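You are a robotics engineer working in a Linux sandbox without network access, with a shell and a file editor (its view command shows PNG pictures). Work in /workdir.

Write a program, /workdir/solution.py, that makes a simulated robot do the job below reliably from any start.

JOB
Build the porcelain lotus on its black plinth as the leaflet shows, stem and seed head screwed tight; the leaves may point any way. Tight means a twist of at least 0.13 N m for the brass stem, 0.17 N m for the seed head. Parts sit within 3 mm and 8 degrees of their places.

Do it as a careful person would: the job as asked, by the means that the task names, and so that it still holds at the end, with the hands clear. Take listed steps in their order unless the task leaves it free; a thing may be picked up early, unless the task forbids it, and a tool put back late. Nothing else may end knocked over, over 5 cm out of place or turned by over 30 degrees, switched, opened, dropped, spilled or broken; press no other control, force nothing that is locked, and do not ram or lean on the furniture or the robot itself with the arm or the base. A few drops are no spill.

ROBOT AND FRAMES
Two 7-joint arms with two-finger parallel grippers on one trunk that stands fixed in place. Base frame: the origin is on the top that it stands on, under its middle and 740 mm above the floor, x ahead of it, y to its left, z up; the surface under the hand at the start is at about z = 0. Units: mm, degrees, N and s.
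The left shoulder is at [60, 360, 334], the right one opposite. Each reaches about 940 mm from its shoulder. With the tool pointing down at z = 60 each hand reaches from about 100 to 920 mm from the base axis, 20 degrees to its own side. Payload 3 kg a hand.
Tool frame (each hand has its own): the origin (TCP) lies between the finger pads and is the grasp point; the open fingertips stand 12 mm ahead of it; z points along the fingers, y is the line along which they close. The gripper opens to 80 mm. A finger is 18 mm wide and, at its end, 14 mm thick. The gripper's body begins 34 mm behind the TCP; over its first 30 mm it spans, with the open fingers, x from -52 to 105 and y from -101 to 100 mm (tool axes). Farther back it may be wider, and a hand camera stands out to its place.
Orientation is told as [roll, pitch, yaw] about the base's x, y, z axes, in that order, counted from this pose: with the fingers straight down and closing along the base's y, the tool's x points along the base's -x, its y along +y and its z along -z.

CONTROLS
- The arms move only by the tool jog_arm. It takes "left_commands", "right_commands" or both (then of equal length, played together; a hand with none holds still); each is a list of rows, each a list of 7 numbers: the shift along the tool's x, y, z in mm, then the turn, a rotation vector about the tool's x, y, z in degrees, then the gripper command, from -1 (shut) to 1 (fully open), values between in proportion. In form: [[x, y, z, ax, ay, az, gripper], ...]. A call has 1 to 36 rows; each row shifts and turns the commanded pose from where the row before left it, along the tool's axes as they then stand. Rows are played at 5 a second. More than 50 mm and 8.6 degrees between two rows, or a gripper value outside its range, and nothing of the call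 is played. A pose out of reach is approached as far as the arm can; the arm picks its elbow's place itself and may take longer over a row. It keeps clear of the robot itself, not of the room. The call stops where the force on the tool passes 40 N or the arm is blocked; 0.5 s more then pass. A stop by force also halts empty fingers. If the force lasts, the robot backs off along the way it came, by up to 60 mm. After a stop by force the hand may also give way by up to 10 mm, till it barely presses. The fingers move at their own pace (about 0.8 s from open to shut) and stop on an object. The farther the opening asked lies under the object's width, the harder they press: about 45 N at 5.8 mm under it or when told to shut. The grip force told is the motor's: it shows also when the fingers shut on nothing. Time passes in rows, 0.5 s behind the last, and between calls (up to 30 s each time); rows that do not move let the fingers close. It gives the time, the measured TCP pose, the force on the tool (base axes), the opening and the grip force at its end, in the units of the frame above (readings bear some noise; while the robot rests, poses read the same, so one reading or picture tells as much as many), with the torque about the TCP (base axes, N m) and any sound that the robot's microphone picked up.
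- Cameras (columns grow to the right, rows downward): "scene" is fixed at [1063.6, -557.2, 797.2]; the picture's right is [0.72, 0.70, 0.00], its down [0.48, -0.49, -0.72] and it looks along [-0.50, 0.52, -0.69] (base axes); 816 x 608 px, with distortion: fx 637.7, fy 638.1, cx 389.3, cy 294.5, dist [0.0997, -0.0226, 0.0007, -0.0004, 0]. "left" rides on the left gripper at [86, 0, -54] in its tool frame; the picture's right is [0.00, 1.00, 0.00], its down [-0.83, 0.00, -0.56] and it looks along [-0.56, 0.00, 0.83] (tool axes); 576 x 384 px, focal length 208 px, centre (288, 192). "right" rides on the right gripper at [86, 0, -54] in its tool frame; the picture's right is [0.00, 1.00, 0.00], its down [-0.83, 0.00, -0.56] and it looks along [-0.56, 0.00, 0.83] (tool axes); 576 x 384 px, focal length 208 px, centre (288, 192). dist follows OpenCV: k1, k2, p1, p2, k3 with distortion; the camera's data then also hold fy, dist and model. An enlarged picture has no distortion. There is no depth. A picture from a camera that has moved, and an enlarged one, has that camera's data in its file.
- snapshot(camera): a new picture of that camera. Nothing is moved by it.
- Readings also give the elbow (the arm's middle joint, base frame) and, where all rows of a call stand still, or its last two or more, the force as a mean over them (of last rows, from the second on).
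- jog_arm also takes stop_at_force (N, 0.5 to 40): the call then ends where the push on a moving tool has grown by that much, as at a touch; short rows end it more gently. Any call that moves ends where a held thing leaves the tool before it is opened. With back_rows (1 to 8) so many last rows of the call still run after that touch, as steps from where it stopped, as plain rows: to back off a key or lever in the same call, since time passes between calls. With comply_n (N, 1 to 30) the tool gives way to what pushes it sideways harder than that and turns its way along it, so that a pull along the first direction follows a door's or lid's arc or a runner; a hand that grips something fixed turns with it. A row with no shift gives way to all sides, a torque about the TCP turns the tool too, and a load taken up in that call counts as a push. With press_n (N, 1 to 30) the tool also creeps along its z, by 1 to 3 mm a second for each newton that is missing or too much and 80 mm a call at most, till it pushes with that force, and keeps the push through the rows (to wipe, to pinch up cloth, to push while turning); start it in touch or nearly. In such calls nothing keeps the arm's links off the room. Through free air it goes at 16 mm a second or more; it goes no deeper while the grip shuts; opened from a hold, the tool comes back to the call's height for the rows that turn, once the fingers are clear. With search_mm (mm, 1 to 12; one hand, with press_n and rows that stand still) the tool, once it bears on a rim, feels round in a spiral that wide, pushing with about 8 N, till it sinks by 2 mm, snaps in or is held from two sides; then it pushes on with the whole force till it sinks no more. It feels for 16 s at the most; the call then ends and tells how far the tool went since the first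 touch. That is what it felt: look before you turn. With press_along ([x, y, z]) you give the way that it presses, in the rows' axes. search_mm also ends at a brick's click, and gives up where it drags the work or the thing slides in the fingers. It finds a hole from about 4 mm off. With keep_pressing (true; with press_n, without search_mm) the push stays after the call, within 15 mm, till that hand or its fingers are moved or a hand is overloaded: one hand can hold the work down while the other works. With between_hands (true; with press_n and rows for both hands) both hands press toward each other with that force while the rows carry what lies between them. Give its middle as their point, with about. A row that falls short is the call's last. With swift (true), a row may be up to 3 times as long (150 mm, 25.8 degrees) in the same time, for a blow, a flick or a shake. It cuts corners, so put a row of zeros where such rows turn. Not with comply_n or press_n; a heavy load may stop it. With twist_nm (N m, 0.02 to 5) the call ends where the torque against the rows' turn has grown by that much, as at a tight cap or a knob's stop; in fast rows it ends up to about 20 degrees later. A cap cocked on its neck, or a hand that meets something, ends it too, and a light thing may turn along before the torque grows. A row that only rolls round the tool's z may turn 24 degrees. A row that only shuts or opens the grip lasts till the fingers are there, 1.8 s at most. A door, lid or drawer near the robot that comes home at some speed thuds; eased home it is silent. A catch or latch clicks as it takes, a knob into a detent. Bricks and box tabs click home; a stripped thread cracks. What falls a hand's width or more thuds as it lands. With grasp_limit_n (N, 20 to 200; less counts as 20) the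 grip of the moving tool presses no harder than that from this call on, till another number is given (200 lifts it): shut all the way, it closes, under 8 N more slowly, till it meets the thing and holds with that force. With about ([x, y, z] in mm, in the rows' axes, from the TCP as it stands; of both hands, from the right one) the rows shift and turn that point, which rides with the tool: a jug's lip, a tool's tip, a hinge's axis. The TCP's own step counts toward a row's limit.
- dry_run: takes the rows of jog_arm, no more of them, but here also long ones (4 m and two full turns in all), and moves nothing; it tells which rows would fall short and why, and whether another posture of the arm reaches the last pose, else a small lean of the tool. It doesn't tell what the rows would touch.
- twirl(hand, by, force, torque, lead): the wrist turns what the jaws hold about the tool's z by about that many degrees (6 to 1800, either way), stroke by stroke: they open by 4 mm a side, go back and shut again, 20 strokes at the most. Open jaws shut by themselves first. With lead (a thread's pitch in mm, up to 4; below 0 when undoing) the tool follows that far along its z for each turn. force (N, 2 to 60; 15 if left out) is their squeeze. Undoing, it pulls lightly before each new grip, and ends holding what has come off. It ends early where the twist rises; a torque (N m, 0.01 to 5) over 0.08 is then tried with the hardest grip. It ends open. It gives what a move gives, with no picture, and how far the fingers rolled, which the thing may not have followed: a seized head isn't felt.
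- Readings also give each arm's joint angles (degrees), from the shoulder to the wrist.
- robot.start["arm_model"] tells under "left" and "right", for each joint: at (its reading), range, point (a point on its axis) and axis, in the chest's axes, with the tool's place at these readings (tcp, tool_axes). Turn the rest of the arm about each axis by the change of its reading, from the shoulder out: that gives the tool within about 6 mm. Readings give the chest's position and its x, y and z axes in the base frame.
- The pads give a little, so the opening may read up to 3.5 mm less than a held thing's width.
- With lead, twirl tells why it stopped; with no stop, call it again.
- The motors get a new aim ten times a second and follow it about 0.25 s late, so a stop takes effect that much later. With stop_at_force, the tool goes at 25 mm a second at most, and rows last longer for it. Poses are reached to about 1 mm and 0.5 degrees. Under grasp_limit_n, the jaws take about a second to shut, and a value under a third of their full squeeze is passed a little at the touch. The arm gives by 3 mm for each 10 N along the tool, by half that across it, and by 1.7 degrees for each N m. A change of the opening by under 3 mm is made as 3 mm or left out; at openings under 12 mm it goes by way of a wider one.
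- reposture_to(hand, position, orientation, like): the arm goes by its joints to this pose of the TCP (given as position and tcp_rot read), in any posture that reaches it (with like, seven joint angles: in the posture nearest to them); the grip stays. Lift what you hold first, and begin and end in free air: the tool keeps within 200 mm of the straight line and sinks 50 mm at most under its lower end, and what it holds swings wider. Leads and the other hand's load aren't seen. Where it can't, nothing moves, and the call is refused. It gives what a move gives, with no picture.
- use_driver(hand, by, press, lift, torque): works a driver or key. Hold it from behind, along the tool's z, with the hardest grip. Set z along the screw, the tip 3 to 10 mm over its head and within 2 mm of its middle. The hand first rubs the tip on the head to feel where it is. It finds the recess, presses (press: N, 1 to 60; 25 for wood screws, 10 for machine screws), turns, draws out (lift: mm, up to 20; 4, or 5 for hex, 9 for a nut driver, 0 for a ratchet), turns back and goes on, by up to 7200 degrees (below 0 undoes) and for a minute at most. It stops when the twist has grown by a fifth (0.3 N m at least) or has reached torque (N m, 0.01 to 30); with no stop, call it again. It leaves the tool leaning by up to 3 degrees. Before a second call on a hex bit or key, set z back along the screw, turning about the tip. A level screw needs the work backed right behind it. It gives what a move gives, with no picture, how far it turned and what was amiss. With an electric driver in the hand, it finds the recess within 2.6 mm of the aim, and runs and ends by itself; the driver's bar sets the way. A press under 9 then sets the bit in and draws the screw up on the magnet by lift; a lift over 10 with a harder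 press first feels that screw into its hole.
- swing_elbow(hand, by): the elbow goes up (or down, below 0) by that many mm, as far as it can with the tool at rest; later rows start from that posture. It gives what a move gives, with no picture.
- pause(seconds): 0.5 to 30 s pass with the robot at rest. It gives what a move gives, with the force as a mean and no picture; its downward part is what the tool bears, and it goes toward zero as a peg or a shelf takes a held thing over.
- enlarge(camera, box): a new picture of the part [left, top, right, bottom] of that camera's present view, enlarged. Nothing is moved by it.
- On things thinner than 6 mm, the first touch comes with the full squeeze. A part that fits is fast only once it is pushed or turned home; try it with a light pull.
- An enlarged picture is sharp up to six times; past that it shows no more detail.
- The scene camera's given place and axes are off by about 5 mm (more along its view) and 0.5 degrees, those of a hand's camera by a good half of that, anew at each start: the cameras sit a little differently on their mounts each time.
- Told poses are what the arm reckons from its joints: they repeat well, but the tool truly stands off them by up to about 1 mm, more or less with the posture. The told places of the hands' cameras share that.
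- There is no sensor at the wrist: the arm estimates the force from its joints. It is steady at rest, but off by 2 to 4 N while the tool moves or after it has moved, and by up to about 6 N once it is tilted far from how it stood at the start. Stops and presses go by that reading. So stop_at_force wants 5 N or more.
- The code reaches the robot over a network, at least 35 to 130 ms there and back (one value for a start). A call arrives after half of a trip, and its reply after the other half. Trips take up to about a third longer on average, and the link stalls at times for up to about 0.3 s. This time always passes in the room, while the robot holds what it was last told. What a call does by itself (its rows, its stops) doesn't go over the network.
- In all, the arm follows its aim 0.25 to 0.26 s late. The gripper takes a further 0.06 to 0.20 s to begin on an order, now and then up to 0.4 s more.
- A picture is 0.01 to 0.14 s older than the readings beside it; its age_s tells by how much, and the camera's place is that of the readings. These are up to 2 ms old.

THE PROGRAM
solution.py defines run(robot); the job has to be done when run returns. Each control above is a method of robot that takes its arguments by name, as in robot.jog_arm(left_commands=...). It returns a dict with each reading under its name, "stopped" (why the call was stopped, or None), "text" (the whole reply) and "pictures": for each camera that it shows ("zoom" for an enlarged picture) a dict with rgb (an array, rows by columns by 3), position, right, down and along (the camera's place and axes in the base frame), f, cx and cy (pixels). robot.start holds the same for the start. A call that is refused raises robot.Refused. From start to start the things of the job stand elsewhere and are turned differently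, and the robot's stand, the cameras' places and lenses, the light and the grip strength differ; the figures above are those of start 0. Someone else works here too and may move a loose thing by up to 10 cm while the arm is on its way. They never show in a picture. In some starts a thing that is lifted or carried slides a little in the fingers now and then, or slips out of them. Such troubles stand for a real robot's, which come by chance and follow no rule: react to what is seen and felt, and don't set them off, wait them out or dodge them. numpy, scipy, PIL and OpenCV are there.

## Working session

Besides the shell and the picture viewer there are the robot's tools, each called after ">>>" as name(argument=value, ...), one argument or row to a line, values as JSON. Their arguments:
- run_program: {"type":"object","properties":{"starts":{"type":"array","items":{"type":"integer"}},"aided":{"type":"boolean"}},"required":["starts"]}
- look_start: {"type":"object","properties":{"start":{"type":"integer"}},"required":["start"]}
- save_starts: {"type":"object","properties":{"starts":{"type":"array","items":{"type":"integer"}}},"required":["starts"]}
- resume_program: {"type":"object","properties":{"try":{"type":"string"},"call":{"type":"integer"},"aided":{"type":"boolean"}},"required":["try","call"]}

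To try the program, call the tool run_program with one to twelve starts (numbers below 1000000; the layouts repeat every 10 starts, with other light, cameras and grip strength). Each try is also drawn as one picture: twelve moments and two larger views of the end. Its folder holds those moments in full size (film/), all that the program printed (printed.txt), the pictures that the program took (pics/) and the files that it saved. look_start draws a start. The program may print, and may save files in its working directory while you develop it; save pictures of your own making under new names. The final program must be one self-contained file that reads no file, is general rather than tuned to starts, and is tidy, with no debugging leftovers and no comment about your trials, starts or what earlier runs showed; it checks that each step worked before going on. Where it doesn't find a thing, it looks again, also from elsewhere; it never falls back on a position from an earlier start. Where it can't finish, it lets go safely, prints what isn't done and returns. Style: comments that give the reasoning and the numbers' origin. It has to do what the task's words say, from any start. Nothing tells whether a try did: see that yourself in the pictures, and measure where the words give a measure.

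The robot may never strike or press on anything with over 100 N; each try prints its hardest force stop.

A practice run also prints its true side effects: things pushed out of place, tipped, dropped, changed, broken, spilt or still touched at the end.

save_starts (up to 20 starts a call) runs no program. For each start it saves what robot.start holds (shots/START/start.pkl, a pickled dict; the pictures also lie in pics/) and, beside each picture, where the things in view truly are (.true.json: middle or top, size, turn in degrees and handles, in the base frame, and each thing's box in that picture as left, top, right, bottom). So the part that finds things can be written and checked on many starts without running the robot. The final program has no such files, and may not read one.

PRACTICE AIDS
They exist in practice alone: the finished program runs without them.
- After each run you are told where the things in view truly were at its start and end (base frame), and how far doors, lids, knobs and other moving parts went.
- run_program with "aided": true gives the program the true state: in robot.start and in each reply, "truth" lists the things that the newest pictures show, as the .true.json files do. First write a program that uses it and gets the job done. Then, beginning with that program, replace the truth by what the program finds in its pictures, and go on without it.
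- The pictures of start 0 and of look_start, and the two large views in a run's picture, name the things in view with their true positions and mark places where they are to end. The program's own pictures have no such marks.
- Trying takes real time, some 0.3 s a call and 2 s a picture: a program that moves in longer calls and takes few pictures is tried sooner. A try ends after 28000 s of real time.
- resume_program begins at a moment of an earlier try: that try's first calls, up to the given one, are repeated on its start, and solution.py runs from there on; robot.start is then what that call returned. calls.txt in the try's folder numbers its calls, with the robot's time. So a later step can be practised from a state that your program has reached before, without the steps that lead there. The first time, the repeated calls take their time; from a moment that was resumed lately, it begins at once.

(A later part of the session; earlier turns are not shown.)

```bash
cd /workdir/work; cat src/vision.py; cat src/parts.py
```

```text
# ---------------------------------------------------------------- pictures and edge fitting

class View:
    """One picture of a hand camera, its told place corrected by the camera's mount error."""

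    def __init__(self, picture, mount):
        axes = np.column_stack([picture['right'], picture['down'], picture['along']])
        self.eye = np.array(picture['position'], float) + axes @ mount[:3]
        self.axes = axes @ turn(mount[3:], 1)
        self.f, self.centre = picture['f'], np.array([picture['cx'], picture['cy']]) - 0.5
        self.rgb = np.float32(picture['rgb'])
        self.even = cv2.GaussianBlur(self.rgb, (0, 0), 1.0) / (np.median(self.rgb) + 30)
        self.fields = {}

    def project(self, points):
        q = (points - self.eye) @ self.axes
        return self.centre + self.f * q[..., :2] / np.maximum(q[..., 2:], 1.0)

    def onto(self, pixels, z):
        """Where the rays through these pixels meet the height z."""
        flat = (np.asarray(pixels, float) - self.centre) / self.f
        rays = flat @ self.axes[:, :2].T + self.axes[:, 2]
        return self.eye + rays * (np.asarray(z, float) - self.eye[2])[..., None] / rays[..., 2:]

    def pixels_per_mm(self, point):
        return self.f / max((point - self.eye) @ self.axes[:, 2], 1.0)

    def inside(self, pixels):
        return np.all((pixels > 1) & (pixels < np.array(self.rgb.shape[1::-1]) - 2), axis=-1)

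    def sample(self, image, pixels):
        flat = np.float32(pixels).reshape(-1, pixels.shape[-2], 2)
        values = cv2.remap(image, flat, None, cv2.INTER_LINEAR, borderMode=cv2.BORDER_REPLICATE)
        return values.reshape(pixels.shape[:-1] + image.shape[2:])

    def edge_field(self, blur):
        """Products of the colour gradient (xx, xy, yy), scaled so that a step reads the same
        at any blur."""
        if blur not in self.fields:
            soft = cv2.GaussianBlur(self.even, (0, 0), blur)
            gx, gy = (cv2.Sobel(soft, cv2.CV_32F, *d) * np.hypot(blur, 1.5) / 3.2 for d in ((1, 0), (0, 1)))
            self.fields[blur] = np.dstack([(a * b).sum(2) for a, b in ((gx, gx), (gx, gy), (gy, gy))])
        return self.fields[blur]


# A shape is an array with one row for each edge point: place, tangent, the normals of the two
# faces that meet there, and a radius. A row with a radius lies on the part's axis and stands
# for the outline of a cylinder, which depends on where it is seen from.

def curve(points, face_a=0.0, face_b=0.0, radius=0.0):
    rows = np.zeros((len(points), 13))
    tangents = np.gradient(points, axis=0)
    rows[:, :3], rows[:, 3:6] = points, tangents / np.linalg.norm(tangents, axis=1, keepdims=True)
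    rows[:, 6:9], rows[:, 9:12], rows[:, 12] = face_a, face_b, radius
    return rows


def line(a, b, count, *more):
    return curve(np.linspace(a, b, count + 2, dtype=float)[1:-1], *more)


def circle(radius, z, cap=1, side=0, count=24, x=0.0, y=0.0):
    """A rim, seen if its cap (facing up, or down for -1) or its side is."""
    angles = np.arange(-1, count + 1) * 2 * np.pi / count
    out = np.column_stack([np.cos(angles), np.sin(angles), 0 * angles])
    return curve(out * radius + [x, y, z], cap * UP, side * out + cap * UP * (side == 0))[1:-1]


def flanks(radius, low, high, count):
    return np.vstack([line(low * UP, high * UP, count, 0, 0, r) for r in (radius, -radius)])


def trace(shape, view, places, turns):
    """Pixels, unit normals and visibility of the shape's points, for many poses at once."""
    sight = np.einsum('nji,nj->ni', turns, view.eye - places)[:, None] - shape[:, :3]
    across = np.stack([-sight[..., 1], sight[..., 0], 0 * sight[..., 0]], -1)
    local = shape[:, :3] + shape[:, 12:] * across / (np.linalg.norm(across, axis=-1, keepdims=True) + 1e-9)
    points = places[:, None] + local @ turns.transpose(0, 2, 1)
    pixels = view.project(points)
    along = view.project(points + shape[:, 3:6] @ turns.transpose(0, 2, 1)) - pixels
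    normals = along[..., ::-1] * [1, -1] / (np.linalg.norm(along, axis=-1, keepdims=True) + 1e-9)
    facing = np.maximum((sight * shape[:, 6:9]).sum(-1), (sight * shape[:, 9:12]).sum(-1)) >= 0
    return pixels, normals, facing


def scores(shape, views, places, turns, slack):
    """For each pose, the share of its edge points that have an edge within about `slack` mm."""
    total = 0.0
    for view in views:
        pixels, n, facing = trace(shape, view, places, turns)
        blur = round(max(0.6 * slack * view.pixels_per_mm(places[0]), 1.0))
        xx, xy, yy = np.moveaxis(view.sample(view.edge_field(blur), pixels), -1, 0)
        across = xx * n[..., 0] ** 2 + 2 * xy * n[..., 0] * n[..., 1] + yy * n[..., 1] ** 2
        step = np.sqrt(np.maximum(across - 2 * (xx + yy - across), 0))     # only edges that run our way
        total += (step / (step + 0.12) * facing * view.inside(pixels)).sum(1) / facing.sum(1)
    return total / len(views)


def nearest_edges(view, pixels, normals, reach):
    """Offset along each normal (pixels) to the best edge within reach, and its weight."""
    offsets = np.arange(-np.ceil(reach) - 2, np.ceil(reach) + 3)
    strips = view.sample(view.even, pixels[:, None] + offsets[:, None] * normals[:, None])
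    slope = np.linalg.norm(strips[:, 2:] - strips[:, :-2], axis=2)
    before, middle, after = slope[:, :-2], slope[:, 1:-1], slope[:, 2:]
    merit = middle * ((middle >= before) & (middle >= after)) * np.exp(-(offsets[2:-2] / reach) ** 2)
    best = np.arange(len(pixels)), merit.argmax(1)
    peak = 0.5 * (after - before)[best] / ((2 * middle - before - after)[best] + 1e-6)
    return offsets[2:-2][best[1]] + np.clip(peak, -0.5, 0.5), (merit[best] / (merit[best] + 0.08)) ** 2


def descend(traces, count, stiffness, reaches):
    """Robust Gauss-Newton fit of `count` parameters to the nearest edges. traces(x) gives, for
    rows x of parameters, (view, pixels per mm, pixels, normals, visibility) of each view."""
    x = np.zeros(count)
    for reach in reaches:
        matrix, vector = np.diag(stiffness * np.ones(count)), -stiffness * x
        for view, scale, pixels, normals, facing in traces(x + np.vstack([0 * x, 0.1 * np.eye(count)])):
            offsets, weights = nearest_edges(view, pixels[0], normals[0], max(reach * scale, 2.0))
            offsets = offsets / scale
            weights *= facing[0] * view.inside(pixels[0]) / (1 + (2.5 * offsets / reach) ** 2)
            slopes = ((pixels[1:] - pixels[0]) * normals[0]).sum(-1) / (0.1 * scale)
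            matrix, vector = matrix + (slopes * weights) @ slopes.T, vector + slopes @ (weights * offsets)
        x = x + np.linalg.solve(matrix, vector)
    return x


def refine(shape, views, place, axes, shifts, spins=(), reaches=(2, 2, 1.5, 1, 1, 0.6, 0.6)):
    """Fits a pose, letting it shift along `shifts` and turn about `spins` (base frame)."""
    shifts, spins = np.reshape(shifts, (-1, 3)), np.reshape(spins, (-1, 3))

    def poses(x):
        return place + x[:, :len(shifts)] @ shifts, turn(x[:, len(shifts):] @ spins, 1) @ axes

    def traces(x):
        return [(view, view.pixels_per_mm(place), *trace(shape, view, *poses(x))) for view in views]

    places, turns = poses(descend(traces, len(shifts) + len(spins), 1e-3, reaches)[None])
    return places[0], turns[0]


def pad_edges(opening):
    """Edges of the black finger pads (tool frame) that a hand camera sees: the tip, the two
    seams with the white finger, and the far lower edge."""
    edges = [([8.75, 2, 8.5], [8.75, 8.7, 8.5], 8), ([8.75, 9.75, 7.5], [8.75, 9.75, -7], 12),
             ([6.7, 7.45, -8], [-7.7, 7.45, -8], 10), ([-8.75, 2, -6.75], [-8.75, 6.4, -6.75], 6)]
    return np.vstack([line(*((np.array([a, b]) + [0, opening / 2, 0]) * [1, side, 1]), count)
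                      for a, b, count in edges for side in (1, -1)])


def mount_error(picture, tool_place, tool_axes, opening):
    """How far the camera truly sits from its told place (shift, turn; its own axes), from where
    its picture shows the pads. Only the roll of the turn can be told from them."""
    view, shape = View(picture, np.zeros(6)), pad_edges(opening)
    shifts = grid(steps(9, 1), steps(9, 1), steps(15, 1.5)) @ view.axes.T
    place, axes = best_pose(shape, [view], tool_place + shifts, tool_axes[None], 0.9)
    place, axes = refine(shape, [view], place, axes, np.eye(3), view.axes[:, 2], (1.5, 1, 1, 0.5, 0.5))
    back = tool_axes @ axes.T
    eye = tool_place + back @ (view.eye - place)
    error = np.r_[(eye - view.eye) @ view.axes, Rotation.from_matrix(back).as_rotvec(degrees=True) @ view.axes]
    return error, scores(shape, [view], place[None], axes[None], 0.2)[0]


# ---------------------------------------------------------------- the parts
# Sizes are in mm, measured on the parts. A part's origin is the middle of its underside, z runs
# along its bore, and x points to a petal's tip or to the leaf's blade.

def hub(height):
    """An 18 mm hub with a 9 mm bore; both edges lie 1 mm down, under their chamfers."""
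    return np.vstack([circle(4.5, height - 1), circle(9.15, height - 1, side=1)])


def barrel(height):
    """A hub that stands free, so that its whole outside shows."""
    return np.vstack([hub(height), circle(9.15, 1, cap=-1, side=1), circle(4.5, 1, cap=-1), flanks(9.15, 1, height - 1, 6)])


def petals(count, radius, height, inward, downward, breadth=1.0):
    """The rim from each tip toward the next notch; it falls inward and downward as a parabola."""
    s = np.linspace(0, 1, 9)
    r, z = radius - inward[0] * s - inward[1] * s ** 2, height - downward[0] * s - downward[1] * s ** 2
    angles = [(k + way * breadth * s / 2) * 2 * np.pi / count for k in range(count) for way in (1, -1)]
    return np.vstack([curve(np.column_stack([r * np.cos(a), r * np.sin(a), z]))[1:-1] for a in angles])


def blade(middle, radius):
    stalk = [line([10, y, 7], [middle - radius, y, 7], 5) for y in (-2.5, 2.5)]
    return np.vstack([circle(radius, 11.3, count=40, x=middle), *stalk])


def block(half, height):
    """Top edges (1 mm down, as they are rounded) and foot edges of a square block."""
    return np.vstack([line(half * (heading(a) - heading(a + 90)) + z * UP,
                           half * (heading(a) + heading(a + 90)) + z * UP, 14, cap * UP, heading(a))
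                      for a in (0, 90, 180, 270) for z, cap in ((height - 1, 1), (0.5, -1))])


def threaded_end(top, length):
    """An M8 end: its flat, the taper under it, and the thread down to where it stops."""
    return np.vstack([circle(3.3, top, count=16), circle(4.0, top - 2.5, count=16),
                      flanks(4.15, top - length + 2, top - 3, 4), circle(4.2, top - length, cap=-1, side=1, count=16)])


@dataclass(eq=False)
class Kind:
    name: str
    colour: tuple       # log(red / green), log(blue / green), log(green), less those of the table
    size: float         # radius of its patch of colour, seen from above
    reach: float        # how far it extends from its axis
    top: float          # its height
    shape: np.ndarray
    height: float = 0   # what it adds to the stack
    period: float = 0   # the turn that repeats its outline; 0 if it is round


STEM_LENGTH, PLINTH_TOP, STUD_TOP = 181.0, 30.0, 41.0
FOOT = np.vstack([circle(12, 16, side=1), circle(11.7, 0.5, cap=-1, side=1), flanks(12, 0, 16, 3)])
TIP = np.vstack([threaded_end(STEM_LENGTH, 13.5), flanks(4.1, 135, STEM_LENGTH - 13, 8)])
STUD = threaded_end(STUD_TOP, STUD_TOP - PLINTH_TOP)
POD = np.vstack([circle(13.4, 26, side=1, count=32), circle(13.2, 13, cap=-1, side=1), flanks(13.2, 13, 25, 4),
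                 circle(7.6, 0, cap=-1, side=1, count=16), circle(4.2, 0, cap=-1, count=12)])
HUB_TOP = np.vstack([hub(1.3), circle(5.8, 1.3), circle(8, 1.3)])      # in the hand it shows 1.3 mm too high
SEEDS = np.vstack([circle(2.1, 26.9, count=8, x=x, y=y)
                   for x, y, _ in [0 * UP] + [7.85 * heading(k * 360 / 7) for k in range(7)]])

PLINTH = Kind('plinth', (-0.16, 0.25, -0.73), 55, 78, STUD_TOP, block(55, PLINTH_TOP), period=90)
STEM = Kind('stem', (0.2, -0.45, -0.7), 12, 12, STEM_LENGTH, np.vstack([FOOT, flanks(4.1, 20, 135, 16), TIP]), 16)
ROD = Kind('stem', STEM.colour, 12, 12, STEM_LENGTH, np.vstack([FOOT, flanks(4.1, 20, 165, 16)]), 16)
BEAD = Kind('bead', (-0.40, -0.15, -0.40), 9, 9, 18, barrel(18), 18)
LARGE_LEAF = Kind('large leaf', (-0.67, -0.04, -0.40), 38, 102, 14, np.vstack([hub(14), blade(64.3, 38.1)]), 14, 360)
SMALL_LEAF = Kind('small leaf', (-0.67, -0.04, -0.40), 27, 80, 14, np.vstack([hub(14), blade(53.2, 27.1)]), 14, 360)
LEAF_HUB = Kind("leaf's hub", LARGE_LEAF.colour, 9, 9, 14, barrel(14), 14)
SEPALS = Kind('sepal ring', (-0.32, -0.32, -0.16), 32, 36, 12,
              np.vstack([hub(12), petals(5, 35.7, 9.5, (2.6, 2.3), (0.4, 2.3), 0.62)]), 12, 72)
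WIDEST = Kind('widest ring', (-0.09, 0.20, 0.06), 56, 62, 43,
              np.vstack([hub(15), petals(8, 61.7, 42.8, (5.5, 4.1), (12.8, 9.6))]), 15, 45)
WIDE = Kind('wide ring', (0.06, 0.24, -0.12), 47, 52, 39,
            np.vstack([hub(15), petals(8, 51.9, 38.6, (4.6, 3.2), (12.2, 8.7))]), 15, 45)
NARROW = Kind('narrow ring', (0.30, 0.35, -0.56), 38, 41, 32,
              np.vstack([hub(15), petals(7, 40.8, 31.6, (3.6, 1.8), (9.3, 7.4))]), 15, 360 / 7)
SMALLEST = Kind('smallest ring', (0.62, 0.52, -1.17), 27, 29, 24,
                np.vstack([hub(15), petals(6, 28.9, 23.8, (2.5, 0.4), (6.3, 5.4))]), 15, 60)
SEED_HEAD = Kind('seed head', (-0.02, -0.66, 0.03), 13, 14, 26, np.vstack([POD, SEEDS]), 26, 360 / 7)
LEAVES, RINGS = (LARGE_LEAF, SMALL_LEAF), (WIDEST, WIDE, NARROW, SMALLEST)
BOWLS = RINGS[:3]       # wide enough for the fingers to reach the hub
KINDS = (PLINTH, STEM, BEAD, *LEAVES, SEPALS, *RINGS, SEED_HEAD)
# The ways a part can rest: its tilt, and the height of its origin over what it rests on.
RESTS = {kind: [(0, 0)] for kind in KINDS} | {STEM: [(0, 0), (92.6, 12)], BEAD: [(0, 0), (90, 9)],
                                              SEED_HEAD: [(0, 0), (71, 7.2), (90, 13.4), (180, 27)]}

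WOODS = [(0, 0, 0), (0.06, 0.04, -0.5), (0.08, 0.0, -1.1), (0.22, -0.14, -0.35)]    # table, board, shade, floor
PALETTE = WOODS + sorted({kind.colour for kind in KINDS})
BOARD = 10.0                                                                         # the boards' thickness
TOPS = np.float32([0, BOARD, 0, 0] + [max(BOARD + kind.top * (kind is not STEM) for kind in KINDS if kind.colour == colour)
                                      for colour in PALETTE[len(WOODS):]])
GREENS = [PALETTE.index(kind.colour) for kind in (BEAD, LARGE_LEAF, SEPALS)]


@dataclass
class Part:
    kind: Kind
    place: np.ndarray
    axes: np.ndarray

    @property
    def tilt(self):
        return np.degrees(np.arccos(np.clip(self.axes[2, 2], -1, 1)))

    @property
    def yaw(self):
        a = self.axes
        return np.degrees(np.arctan2(a[1, 0] - a[0, 1], a[0, 0] + a[1, 1]))

    @property
    def points(self):
        return self.place + self.kind.shape[:, :3] @ self.axes.T

    def at(self, z):
< truncated lines 280-344 >
...sify(log_colour(view.rgb) - self.table))
        self.labels[FINGER_ROW:] = 0
        self.leaflet, self.edges = self.blank_leaflet(), []
        xs, ys = np.arange(120, 780, 2), view.eye[1] + steps(420, 2)
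        self.cells = grid(xs, ys, [20]).reshape(len(xs), len(ys), 3)        # at a part's mid height

    def blank_leaflet(self):
        """The leaflet is the long white patch that runs out of the picture's top. Its drawings
        would pass for parts, so it is blanked. Gives points of its foot."""
        white = cv2.morphologyEx(np.uint8(self.labels == PALETTE.index(WIDEST.colour)), cv2.MORPH_CLOSE, np.ones((3, 3)))
        for outline in cv2.findContours(white, cv2.RETR_EXTERNAL, cv2.CHAIN_APPROX_SIMPLE)[0]:
            rim = self.view.onto(outline[:, 0], 0)
            if outline[:, 0, 1].min() == 0 and np.ptp(rim[:, 1]) > 190:
                cv2.fillConvexPoly(self.labels, cv2.convexHull(outline), 0)
                return rim[rim[:, 0] > rim[:, 0].max() - 40]

    def look_up(self, image, points):
        return cv2.remap(image, np.float32(self.view.project(points)), None, cv2.INTER_NEAREST)

    def spots(self, kind):
        """Merit and place of where such a part may be: a disc of its size full of its colour,
        with little of that colour around it."""
        if kind is STEM:
            return self.rods()
        own = np.float32(self.labels == PALETTE.index(kind.colour))
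        like = np.float32(np.isin(self.labels, GREENS)) if kind is BEAD else own
        merit = (share(self.look_up((own + like) / 2, self.cells), 0, kind.size)
                 - share(self.look_up(like, self.cells), kind.size + 4, 1.2 * kind.size + 8))
        return [(merit[at], self.cells[at][None]) for at in self.peaks(merit, max(kind.size, 16))]

    def rods(self):
        """Merit and ends of thin brass lines as long as the stem, upright or lying."""
        own = np.float32(self.labels == PALETTE.index(STEM.colour))
        lines = [(70 * UP, UP)] + [(-8 * UP, heading(a)) for a in range(0, 180, 6)]        # middle, direction
        filled = [np.mean([self.look_up(own, self.cells + middle + t * way) for t in steps(84, 21)], axis=0)
                  for middle, way in lines]
        merits = np.array([share(line, 0, 2) - share(line, 12, 16) for line in filled])
        merits[0] *= 1.3        # seen from aside, an upright line also passes for a lying one
        found = []
        for at in self.peaks(merits.max(0), 60):
            middle, way = lines[merits[:, at[0], at[1]].argmax()]
            found.append((merits.max(0)[at], self.cells[at] + middle + np.outer([-90, 90], way)))
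        return found

    def peaks(self, merit, apart):
        merit, found = merit.copy(), []
        while merit.max() > 0.25 and len(found) < 5:
            found.append(np.unravel_index(merit.argmax(), merit.shape))
            merit[np.linalg.norm(self.cells - self.cells[found[-1]], axis=-1) < apart] = 0
        return found

    def note_edges(self, views, part):
        """A board may have the table's colour, but enlarged views show its straight edges."""
        middle, turns = part.at(part.kind.height / 2) * [1, 1, 0], spins(360, 3)
        places = (middle + np.arange(11, 33.0)[:, None, None] * turns[:, :, 0]).reshape(-1, 3)
        turns = np.tile(turns, (22, 1, 1))
        merits = scores(line([0, -30, BOARD], [0, 30, BOARD], 24), views, places, turns, 1)
        self.edges = [(places[i], turns[i, :, 0]) for i in np.argsort(-merits)[:6] if merits[i] > 0.45]      # grain: 0.4

    def crowding(self, points, target):
        """For each row of points, how deep they reach into things other than the target. A point
        can be inside a thing only if it shows on its patch of colour and lies under its top."""
        tops = cv2.medianBlur(TOPS[self.labels], 3)
        outline = self.view.project(np.vstack([target.points, target.points * [1, 1, 0] + BOARD * UP]))
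        own = cv2.fillConvexPoly(np.zeros_like(self.labels), cv2.convexHull(np.int32(outline)), 1)
        tops[cv2.dilate(own, np.ones((5, 5))) > 0] = 0
        depth = sum(weight * np.maximum(self.look_up(cv2.dilate(tops, np.ones((size, size))), points) - points[..., 2], 0)
                    for size, weight in ((3, 1.0), (11, 0.1)))      # touching counts more than coming close
        if self.leaflet is not None:                                 # it leans back at 55 degrees
            x, y, z = np.moveaxis(points, -1, 0)
            beside = np.maximum(self.leaflet[:, 1].min() - y, y - self.leaflet[:, 1].max())
            depth += (beside < 15) * np.maximum(1.45 * (self.leaflet[:, 0].max() + 15 - x) - z, 0)
        for place, outward in self.edges:
            depth += ((points - place) @ outward > -2) * np.maximum(BOARD + 3 - points[..., 2], 0)
        return depth.sum(-1)


def best_pose(shape, views, places, turns, slack):
    """The best of these poses; places and turns are paired as numpy broadcasts them."""
    places, turns = np.broadcast_arrays(np.asarray(places)[..., None], turns)
    places, turns = places[..., 0].reshape(-1, 3), turns.reshape(-1, 3, 3)
    best = np.concatenate([scores(shape, views, places[i:i + 2000], turns[i:i + 2000], slack)
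                           for i in range(0, len(places), 2000)]).argmax()
    return places[best], turns[best]


def leanings(limit, step):
    """Rotations that lean the z axis every way, by up to `limit` degrees."""
    leans = grid(steps(limit, step), steps(limit, step), [0])
    return turn(leans[np.linalg.norm(leans, axis=1) <= limit + 1], 1)


def spins(period, step):
    return turn(grid([0], [0], np.arange(0, max(period, 1), step)), 1)


def dark_spots(view, near, within):
    """Pixels that may be a hub's bore: much darker than the ring around them."""
    scale, grey = view.pixels_per_mm(near), view.even.sum(2)
    depth = cv2.GaussianBlur(grey, (0, 0), 6 * scale) / (cv2.GaussianBlur(grey, (0, 0), 2 * scale) + 0.15)
    rows, columns = np.nonzero((depth == cv2.dilate(depth, np.ones((15, 15)))) & (depth > 1.15))
    spots = np.column_stack([columns, rows])[np.argsort(-depth[rows, columns])]
    return spots[np.linalg.norm(spots - view.project(near), axis=1) < within * scale][:4]


def patch_middle(kind, views, near, table):
    """The middle of a small part, from its patch of colour in two views. Their told places
    disagree by a millimetre or two, too much for so small a thing, so they are moved to agree."""
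    rays = {}
    for view in views:
        labels = classify(log_colour(cv2.blur(view.rgb, (5, 5))) - table)
        patch = np.isin(labels, GREENS if kind is BEAD else PALETTE.index(kind.colour))
        outlines = cv2.findContours(np.uint8(patch), cv2.RETR_EXTERNAL, cv2.CHAIN_APPROX_SIMPLE)[0]
        least = (0.7 * kind.size * view.pixels_per_mm(near)) ** 2
        middles = [np.array([m['m10'], m['m01']]) / m['m00']
                   for m in (cv2.moments(cv2.convexHull(o)) for o in outlines) if m['m00'] > least]
        if middles:
            ray = view.onto(min(middles, key=lambda m: np.linalg.norm(m - view.project(near))), 0) - view.eye
            rays[view] = np.eye(3) - np.outer(ray, ray) / (ray @ ray)       # takes out what runs along the ray
    middle = np.linalg.solve(sum(rays.values(), 1e-3 * np.eye(3)),
                             sum((across @ view.eye for view, across in rays.items()), 1e-3 * near))
    for view, across in rays.items():
        view.eye[0] += np.clip(across @ (middle - view.eye), -1.5, 1.5)[0] * (kind is BEAD)
    return middle


def first_guesses(kind, views, spot, table):
    """Rough poses of a loose part near this spot."""
    near = spot.mean(0)
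    if kind is STEM and np.ptp(spot[:, 2]) > 0:
        places = near * [1, 1, 0] + grid(steps(18, 1.5), steps(18, 1.5), [0, BOARD, PLINTH_TOP])
        yield best_pose(kind.shape, views, places, LEVEL, 1)
    elif kind is STEM:
        for foot, tip in (spot, spot[::-1]):
            axes, turns = righting(UP, tip - foot), righting(UP, tip - foot) @ leanings(12, 3)
            middles = near + grid(steps(6, 3), steps(6, 3), steps(24, 4)) @ axes.T
            yield best_pose(kind.shape[::2], views, middles[:, None] - 90 * turns[:, :, 2], turns, 2)
    elif kind in (BEAD, SEED_HEAD):
        middle = patch_middle(kind, views, near, table) * [1, 1, 0]
        for tilt, lift in RESTS[kind]:
            turns = spins(360 * (tilt % 180 > 0), 7.5) @ turn([0, 1, 0], tilt)
            places = middle + grid(steps(3, 1), steps(3, 1), [lift, BOARD + lift])[:, None]
            place, axes = best_pose(POD if kind is SEED_HEAD else kind.shape, views,
                                    places - 0.55 * kind.top * turns[:, :, 2] * [1, 1, 0], turns, 1)
            yield best_pose(kind.shape, views, place, axes @ spins(kind.period, 5), 1)
    else:
        for pixel in dark_spots(views[0], near, kind.reach - kind.size + 25 + np.ptp(spot[:, 1]) / 2):
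            tops = views[0].onto(pixel, near[2] + np.arange(-12.0, 50.0, 2.0))
            top, axes = best_pose(hub(0), views, tops[:, None], leanings(45, 15), 1.5)
            top, axes = refine(hub(0), views, top, axes, np.eye(3), axes.T[:2], (2, 1.5, 1))
            if scores(hub(0), views, top[None], axes[None], 0.5)[0] > 0.3:
                leans = leanings(27, 9 if kind in LEAVES else 4.5) @ axes
                turns = (leans[:, None] @ spins(kind.period, 3)).reshape(-1, 3, 3)
                yield best_pose(kind.shape[::2], views, top - kind.height * turns[:, :, 2], turns, 2)


def colour_fits(part, view, table):
    """Whether the part has its kind's colour. The hubs of the leaves and of the sepal ring look
    much like beads, so a bead must also stand clear of other green."""
    kind = part.kind
    pixels = trace(kind.shape, view, part.place[None], part.axes[None])[0][0]
    middle = view.project(part.at(9)) if kind is BEAD else pixels.mean(0)
    colours = log_colour(view.sample(view.rgb, middle + 0.85 * (pixels - middle))) - table
    seen = PALETTE[classify(np.median(colours, axis=0))]
    if kind is not BEAD:
        return kind is STEM or seen == kind.colour
    around = part.at(9) + 20 * np.array([heading(a) for a in range(0, 360, 10)])
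    green = np.isin(classify(log_colour(view.sample(view.rgb, view.project(around))) - table), GREENS)
    return seen in (BEAD.colour, SEPALS.colour) and green.mean() < 0.4


def fitted(kind, views, place, axes):
    """The part, fitted freely from this rough pose."""
    return Part(kind, *refine(kind.shape, views, place, axes, np.eye(3), axes.T[:3 if kind.period else 2]))


def rested(part, views):
    """The free fit scatters by 3 mm in height and some degrees in tilt. So the part is taken to
    stand or lie flat on the table or on a board, unless that fits clearly worse."""
    kind, axis = part.kind, part.axes[:, 2]
    tilt, lift = min(RESTS[kind], key=lambda rest: abs(rest[0] - part.tilt))
    axes = righting(axis, turn(heading(np.degrees(np.arctan2(axis[1], axis[0])) + 90), tilt) @ UP) @ part.axes
    place = part.at(kind.height) - kind.height * axes[:, 2]
    for z in np.array([0, BOARD, PLINTH_TOP]) + lift:
        if abs(place[2] - z) < 4.5:
            place[2] = z
    flat = Part(kind, *refine(kind.shape, views, place, axes, FLAT, UP if kind.period or tilt else ()))
    slight = np.linalg.norm(axes[:, 2] - part.axes[:, 2]) * max(kind.reach, kind.top) < 3.5
    return flat if slight or flat.score(views) > part.score(views) - 0.05 else part


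def recognise(kind, views, spot, table):
    """Score and pose of such a part near this spot, from two enlarged views."""
    parts = [rested(fitted(kind, views, *guess), views) for guess in first_guesses(kind, views, spot, table)]
    found = [(part.score(views), part) for part in parts if colour_fits(part, views[0], table)]
    return max(found, key=lambda pair: pair[0], default=(0, None))


def from_near_by(view, part):
    """The part in a close, slanting view. Only this tells for sure which way a bead lies."""
    kind, lying = part.kind, part.tilt > 60
    open_to_doubt = lying and kind is BEAD
    turns = spins(360 * open_to_doubt, 7.5) @ part.axes @ spins(kind.period * lying, 4)
    middles = part.at(kind.top / 2) + grid(steps(4, 1), steps(4, 1), steps(BOARD * open_to_doubt, BOARD))
    guess = best_pose(kind.shape, [view], middles[:, None] - kind.top / 2 * turns[:, :, 2], turns, 1)
    return Part(kind, *refine(kind.shape, [view], *guess, FLAT, UP if kind.period or lying else ()))


def part_in_hand(view, was, R):
    """Score and pose of a held part, which may have slid along the pads, swung about the line
    between them, or turned. A ring's petals are modelled only to 2 mm, so they tell just its turn.
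    Its hub alone gives no distance, but it lies in the pads' groove and can only slide down."""
    kind, up = was.kind, was.axes[:, 2]
    core = HUB_TOP if kind in (SEPALS, *RINGS) else kind.shape - kind.height * np.eye(13)[2]      # origin at the top
    ways = np.array([up] if kind in (SEPALS, *BOWLS) else [up, np.cross(R[:, 1], up)])
    tops = was.at(kind.height) + grid(np.arange(-9, 3.5, 0.75), steps(4.5, 0.75))[:, :len(ways)] @ ways
    fits = []
    for swings, doubt in ((steps(0, 1), 0), (steps(20, 5), 0.08)):       # swung far, a round top looks the same again
        turns = turn(np.outer(swings, R[:, 1]), 1) @ was.axes
        top, axes = best_pose(core, [view], np.unique(tops, axis=0)[:, None], turns, 0.7)
        top, axes = refine(core, [view], top, axes, ways, R[:, 1], (1, 1, 0.6, 0.6, 0.4))
        fits.append((scores(core, [view], top[None], axes[None], 0.3)[0] - doubt, top - kind.height * axes[:, 2], axes))
    score, place, axes = max(fits, key=lambda fit: fit[0])
    if kind.period:
        place, axes = best_pose(kind.shape, [view], place, axes @ spins(kind.period, 2), 1.5)
        place, axes = refine(kind.shape, [view], place, axes, (), axes[:, 2])
    return score, Part(kind, place, axes)


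def stem_in_hand(view, was, p, R):
    """The held stem. Along the fingers it lies in the pads' groove; across them it may lie anywhere.
    The camera tells its slide only to 3 mm, so a smaller change than twice that is not believed."""
    length, swings = (p - was.place) @ was.axes[:, 2], turn(np.outer(steps(8, 0.4), R[:, 1]), 1) @ was.axes
    across = abs(was.axes[:, 2] @ R[:, 2]) < 0.5
    pivot = was.at(length) if across else p
    places = pivot - (length + np.arange(-9, 33.0))[:, None, None] * swings[:, :, 2]
    slid = np.linalg.norm(best_pose(STEM.shape[::2], [view], places, swings, 1.2)[0] - pivot)
    length = slid if abs(slid - length) > 6 else length
    shape = STEM.shape - length * np.eye(13)[2]         # with its origin between the pads
    pivots = pivot + np.outer(steps(4 * across, 1), R[:, 2])[:, None]
    pivot, axes = refine(shape, [view], *best_pose(shape, [view], pivots, swings, 1), R[:, 2] if across else (), was.axes.T[:2])
    stem = Part(STEM, pivot - length * axes[:, 2], axes)
    return stem.score([view]), stem
```

```bash
cd /workdir/work; sed -n 112,190p src/parts.py; cat src/hand.py
```

```text
    @property
    def points(self):
        return self.place + self.kind.shape[:, :3] @ self.axes.T

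    def at(self, z):
        return self.place + z * self.axes[:, 2]

    def reversed(self):
        """End for end, which to a bead is all the same."""
        return Part(self.kind, self.at(self.kind.top), self.axes @ turn([1, 0, 0], 180))

    def moved(self, p, R):
        return Part(self.kind, p + R @ self.place, R @ self.axes)

    def seen_from(self, p, R):
        return self.moved(-R.T @ p, R.T)

    def score(self, views):
        return scores(self.kind.shape, views, self.place[None], self.axes[None], 0.3)[0]


# ---------------------------------------------------------------- finding them

LEVEL, FLAT = np.eye(3)[None], np.eye(3)[:2]      # the one upright pose; the two level directions


def grid(*axes):
    return np.stack(np.meshgrid(*axes, indexing='ij'), -1).reshape(-1, len(axes)).astype(float)


def steps(limit, step):
    return np.arange(-limit, limit + step / 2, step)


def log_colour(rgb):
    red, green, blue = np.moveaxis(np.log(rgb + 4), -1, 0)
    return np.stack([red - green, blue - green, green], -1)


def table_colour(view):
    """The bare table is the brighter half of what lies in front of the robot. Colours are told
    against it, which takes out the light's strength and the camera's cast."""
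    pixels = view.project(grid(np.arange(330, 690, 8), steps(550, 8), [0]))
    colours = log_colour(view.sample(view.rgb, pixels[view.inside(pixels) & (pixels[:, 1] < FINGER_ROW)]))
    return np.median(colours[colours[:, 2] > np.percentile(colours[:, 2], 55)], axis=0)


def classify(colours):
    """Index of the nearest colour of the palette; brightness counts little, as shade changes it."""
    weights = np.float32([1, 1, 0.25])
    palette = np.float32(PALETTE) * weights
    return ((palette ** 2).sum(1) - 2 * (colours * weights) @ palette.T).argmin(-1)


def share(mask, inner, outer):
    """How much of the ring between these radii (mm) is filled, on a map of 2 mm cells."""
    r = np.hypot(*np.meshgrid(*[steps(2 * int(outer / 2), 2)] * 2))
    kernel = np.float32((r >= inner) & (r <= outer))
    return cv2.filter2D(np.float32(mask), -1, kernel / kernel.sum())


FINGER_ROW = 244        # the open fingers begin below this row of a hand camera's whole picture


class Survey:
    """A whole picture, sorted by colour: where parts may lie, and what is in a hand's way."""

    def __init__(self, view):
        self.view, self.table = view, table_colour(view)
        self.labels = np.uint8(classify(log_colour(view.rgb) - self.table))
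        self.labels[FINGER_ROW:] = 0
        self.leaflet, self.edges = self.blank_leaflet(), []
        xs, ys = np.arange(120, 780, 2), view.eye[1] + steps(420, 2)
        self.cells = grid(xs, ys, [20]).reshape(len(xs), len(ys), 3)        # at a part's mid height

    def blank_leaflet(self):
        """The leaflet is the long white patch that runs out of the picture's top. Its drawings
        would pass for parts, so it is blanked. Gives points of its foot."""


# ---------------------------------------------------------------- a hand with its camera

class Setback(Exception):
    """A step did not work."""


class OutOfReach(Setback):
    """A straight move ran into the arm's own limits."""


def hand_points(opening):
    """Points that fill the hand (tool frame), from boxes measured on its pictures."""
    w = opening / 2
    boxes = [((-9, 9), (w, w + 14), (-10, 9)), ((-9, 9), (w + 4, w + 28), (-35, -10)),      # finger
             ((-18, 18), (0, 101), (-107, -35)), ((-52, -18), (0, 17), (-81, -44)),         # palm, box on its back
             ((-40, 40), (0, 40), (-200, -107)), ((80, 108), (0, 13), (-80, -50))]          # wrist, camera
    stalk = np.linspace([29, 0, -88], [80, 0, -67], 20)
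    half = np.vstack([stalk] + [grid(*[np.linspace(a, b, int((b - a) / 6) + 2) for a, b in box]) for box in boxes])
    return np.vstack([half, half * [1, -1, 1]])


TRAVEL = 255.0      # TCP height that carries any part over the stem's tip (211) and the stem over any part
LOOKOUTS = [(500, 330, 470, 22), (400, 330, 430, 34), (600, 330, 380, 16), (480, 520, 400, 22), (480, 150, 400, 22)]


def aloft(point):
    return point + max(TRAVEL - point[2], 0) * UP


class Hand(Arm):
    """A lookout is a camera place (x, y on the hand's own side, z) and the hand's pitch. The
    first one shows that whole side of the table and is out of the other hand's way."""

    def __init__(self, robot, name):
        super().__init__(robot, name)
        self.mount = np.zeros(6)
        self.held = self.source = None      # the part in the tool's frame; the grasp that picked it up
        self.outward = np.zeros(3)          # the way out from under the flower
        told = View(robot.start['pictures'][name], self.mount)
        self.lens_place, self.lens_axes = self.R.T @ (told.eye - self.p), self.R.T @ told.axes
        self.f, self.centre = told.f, told.centre

    def play(self, rows, **options):
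        complete = super().play(rows, **options)
        if self.held and (self.width < 3 or 'left the tool' in (self.reply['stopped'] or '')):
            kind, self.held = self.held.kind, None
            raise Setback(f'the {kind.name} slipped out')
        return complete

    def move(self, *poses, **options):
        """As go, but it has to arrive. After a press, or with the arm folded up, a call may end short."""
        for _ in range(3):
            if not self.go(*poses, **options) and 'force' in self.reply['stopped']:
                break
            if np.linalg.norm(self.p - poses[-1][0]) < 4:
                return
            if not self.reply['stopped']:
                poses = poses[-1:]
        if 'out of reach' in self.reply['text']:
            raise OutOfReach(f'the {self.name} arm is at its limits')
        raise Setback(f'the {self.name} hand did not get through: {self.reply["stopped"]}')

    def escape(self, *poses, **options):
        """As move, on the way up and out. An arm that is too folded up for that goes by its joints."""
        try:
            self.move(*poses, **options)
        except OutOfReach:
            if self.p[2] < 110:     # it may sink by 50 mm on the way, and parts stand up to 53 mm high
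                raise
            self.unwind()

    def unwind(self):
        """To the first lookout, in a posture like that of the start."""
        x, y, z, pitch = LOOKOUTS[0]
        place = self.camera_at(np.array([x, y * self.side, z]), pitch)[0]
        self.read(self.robot.reposture_to(hand=self.name, position=place.tolist(), orientation=[0, pitch, 0], like=self.easy_joints))

    def camera_at(self, place, pitch):
        R = attitude(0, pitch)
        return place - R @ self.lens_place, R

    def to_lookout(self, lookout=LOOKOUTS[0]):
        x, y, z, pitch = lookout
        pose = self.camera_at(np.array([x, y * self.side, z]), pitch)
        if np.linalg.norm(pose[0] - self.p) > 5:
            self.opening = 80.0
            self.escape(pose)
        if lookout is LOOKOUTS[0] and abs(self.joints[2]) > 45:     # the elbow has strayed; the forearm would sweep low
            self.unwind()

    def picture(self, box=None):
        """The camera's picture, whole or enlarged. Its told place gives the tool's pose anew."""
        time.sleep(0.4)         # the arm still creeps when a move returns
        if box is None:
            picture = self.robot.snapshot(camera=self.name)['pictures'][self.name]
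        else:
            picture = self.robot.enlarge(camera=self.name, box=[int(v) for v in box])['pictures']['zoom']
        self.R = np.column_stack([picture['right'], picture['down'], picture['along']]) @ self.lens_axes.T
        self.p = picture['position'] - self.R @ self.lens_place
        return picture

    def calibrate(self):
        for lookout in LOOKOUTS:
            self.to_lookout(lookout)
            self.mount, score = mount_error(self.picture([144, 192, 432, 384]), self.p, self.R, self.opening)
            if score > 0.6:
                return
        raise Setback(f'the {self.name} camera does not show its fingers')

    def survey(self):
        return Survey(View(self.picture(), self.mount))

    def zoom(self, points, margin):
        """An enlarged view of these points and so many mm around them."""
        around = np.reshape(points, (-1, 1, 3)) + margin * np.vstack([np.eye(3), -np.eye(3)])
        q = ((around.reshape(-1, 3) - self.p) @ self.R - self.lens_place) @ self.lens_axes - self.mount[:3]
        pixels = self.centre + self.f * q[:, :2] / np.maximum(q[:, 2:], 1)
        low, high = pixels.min(0), pixels.max(0)
        half = np.clip(np.ceil(max((high - low) / [6, 4])), 16, 96) * np.array([3, 2])      # from 1 to 6 times
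        middle = np.clip(np.round((low + high) / 2), half, [576, 384] - half)
        return View(self.picture([*(middle - half), *(middle + half)]), self.mount)

    def stereo(self, points, margin):
        """Two views from 140 mm apart, with the fingers at travelling height. The arm cannot fold
        to bring the camera nearer than x = 340, so from there it looks back."""
        x, y, z = points.mean(0)
        views, pitch = [], np.interp(x, [290, 390], [45, 20])
        for dy in (70, -70) if self.p[1] > y else (-70, 70):
            self.move(self.camera_at(np.array([max(x - 50, 340), y + dy, max(TRAVEL + 95, z + 210)]), pitch))
            views.append(self.zoom(points, margin))
        return views

    def come_down(self, p, R, outward=np.zeros(3)):
        """From travelling height to this pose, straight down at `outward` from it and then inward."""
        self.move((aloft(p + outward), R))
        self.outward = outward
        self.move((p + outward, R), (p, R))

    def rise(self):
        """Up to travelling height."""
        clear, self.outward = self.p + self.outward, np.zeros(3)
        if self.p[2] < TRAVEL - 5:
            self.escape((clear, self.R), (aloft(clear), self.R))

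    def let_go(self, gap=8):
        """Opens by this much and draws back along the fingers."""
        self.held = None
        self.grip(self.width + gap)
        self.escape((self.p - 40 * self.R[:, 2], self.R), step=25)
        self.rise()

    def swivel(self, centre, degrees, advance=0.0):
        """Turns clockwise (from above) about the upright through centre, sinking by advance."""
        fractions = np.linspace(0, 1, int(abs(degrees) / 7.5) + 2)[1:]
        return self.go(*[(centre + turn(UP, -f * degrees) @ (self.p - centre) - f * advance * UP,
                          turn(UP, -f * degrees) @ self.R) for f in fractions])

    def look_in_hand(self):
        """Finds how the held part sits now: it may have slid or turned between the pads."""
        kind = self.held.kind
        shown = Part(LEAF_HUB if kind in LEAVES else kind, self.held.place, self.held.axes)     # the palm hides the blade
        view = self.zoom(shown.moved(self.p, self.R).points, 8)
        was = shown.moved(self.p, self.R)
        score, part = stem_in_hand(view, was, self.p, self.R) if kind is STEM else part_in_hand(view, was, self.R)
        if score < 0.75 * SURE:        # the hand hides some of it
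            raise Setback(f'the {kind.name} cannot be made out in the hand')
        self.held = Part(kind, part.place, part.axes).seen_from(self.p, self.R)

    def look_at(self, near):
        """The stem or the seed head between the open fingers. The stem's thread would mislead the
        fit from here, so it is left out, and the stem's height is taken as given."""
        kind, view = ROD if near.kind is STEM else near.kind, self.zoom(near.points, 8)
        places = near.place + grid(steps(9, 1), steps(9, 1), [0])[:, None]
        place, axes = best_pose(kind.shape[::2], [view], places, spins(kind.period, 4), 1.2)
        part = Part(kind, *refine(kind.shape, [view], place, axes, *((FLAT, ()) if kind is ROD else (np.eye(3), UP))))
        if part.score([view]) < SURE:
            raise Setback(f'the {kind.name} is no longer where it was')
        return Part(near.kind, part.place, part.axes)

    @property
    def pitch_needed(self):
        """The hand's pitch at which the held part stands upright."""
        return np.degrees(np.arctan2(self.held.axes[0, 2], -self.held.axes[2, 2]))

    def upright(self, yaw):
        """Tool axes near this yaw that hold the part upright."""
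        axis = self.held.axes[:, 2]
        if axis[2] < -np.cos(np.radians(1.5)):      # within what the fit can tell
            return attitude(yaw)
        R = attitude(yaw, self.pitch_needed)
        return righting(R @ axis, UP) @ R
```

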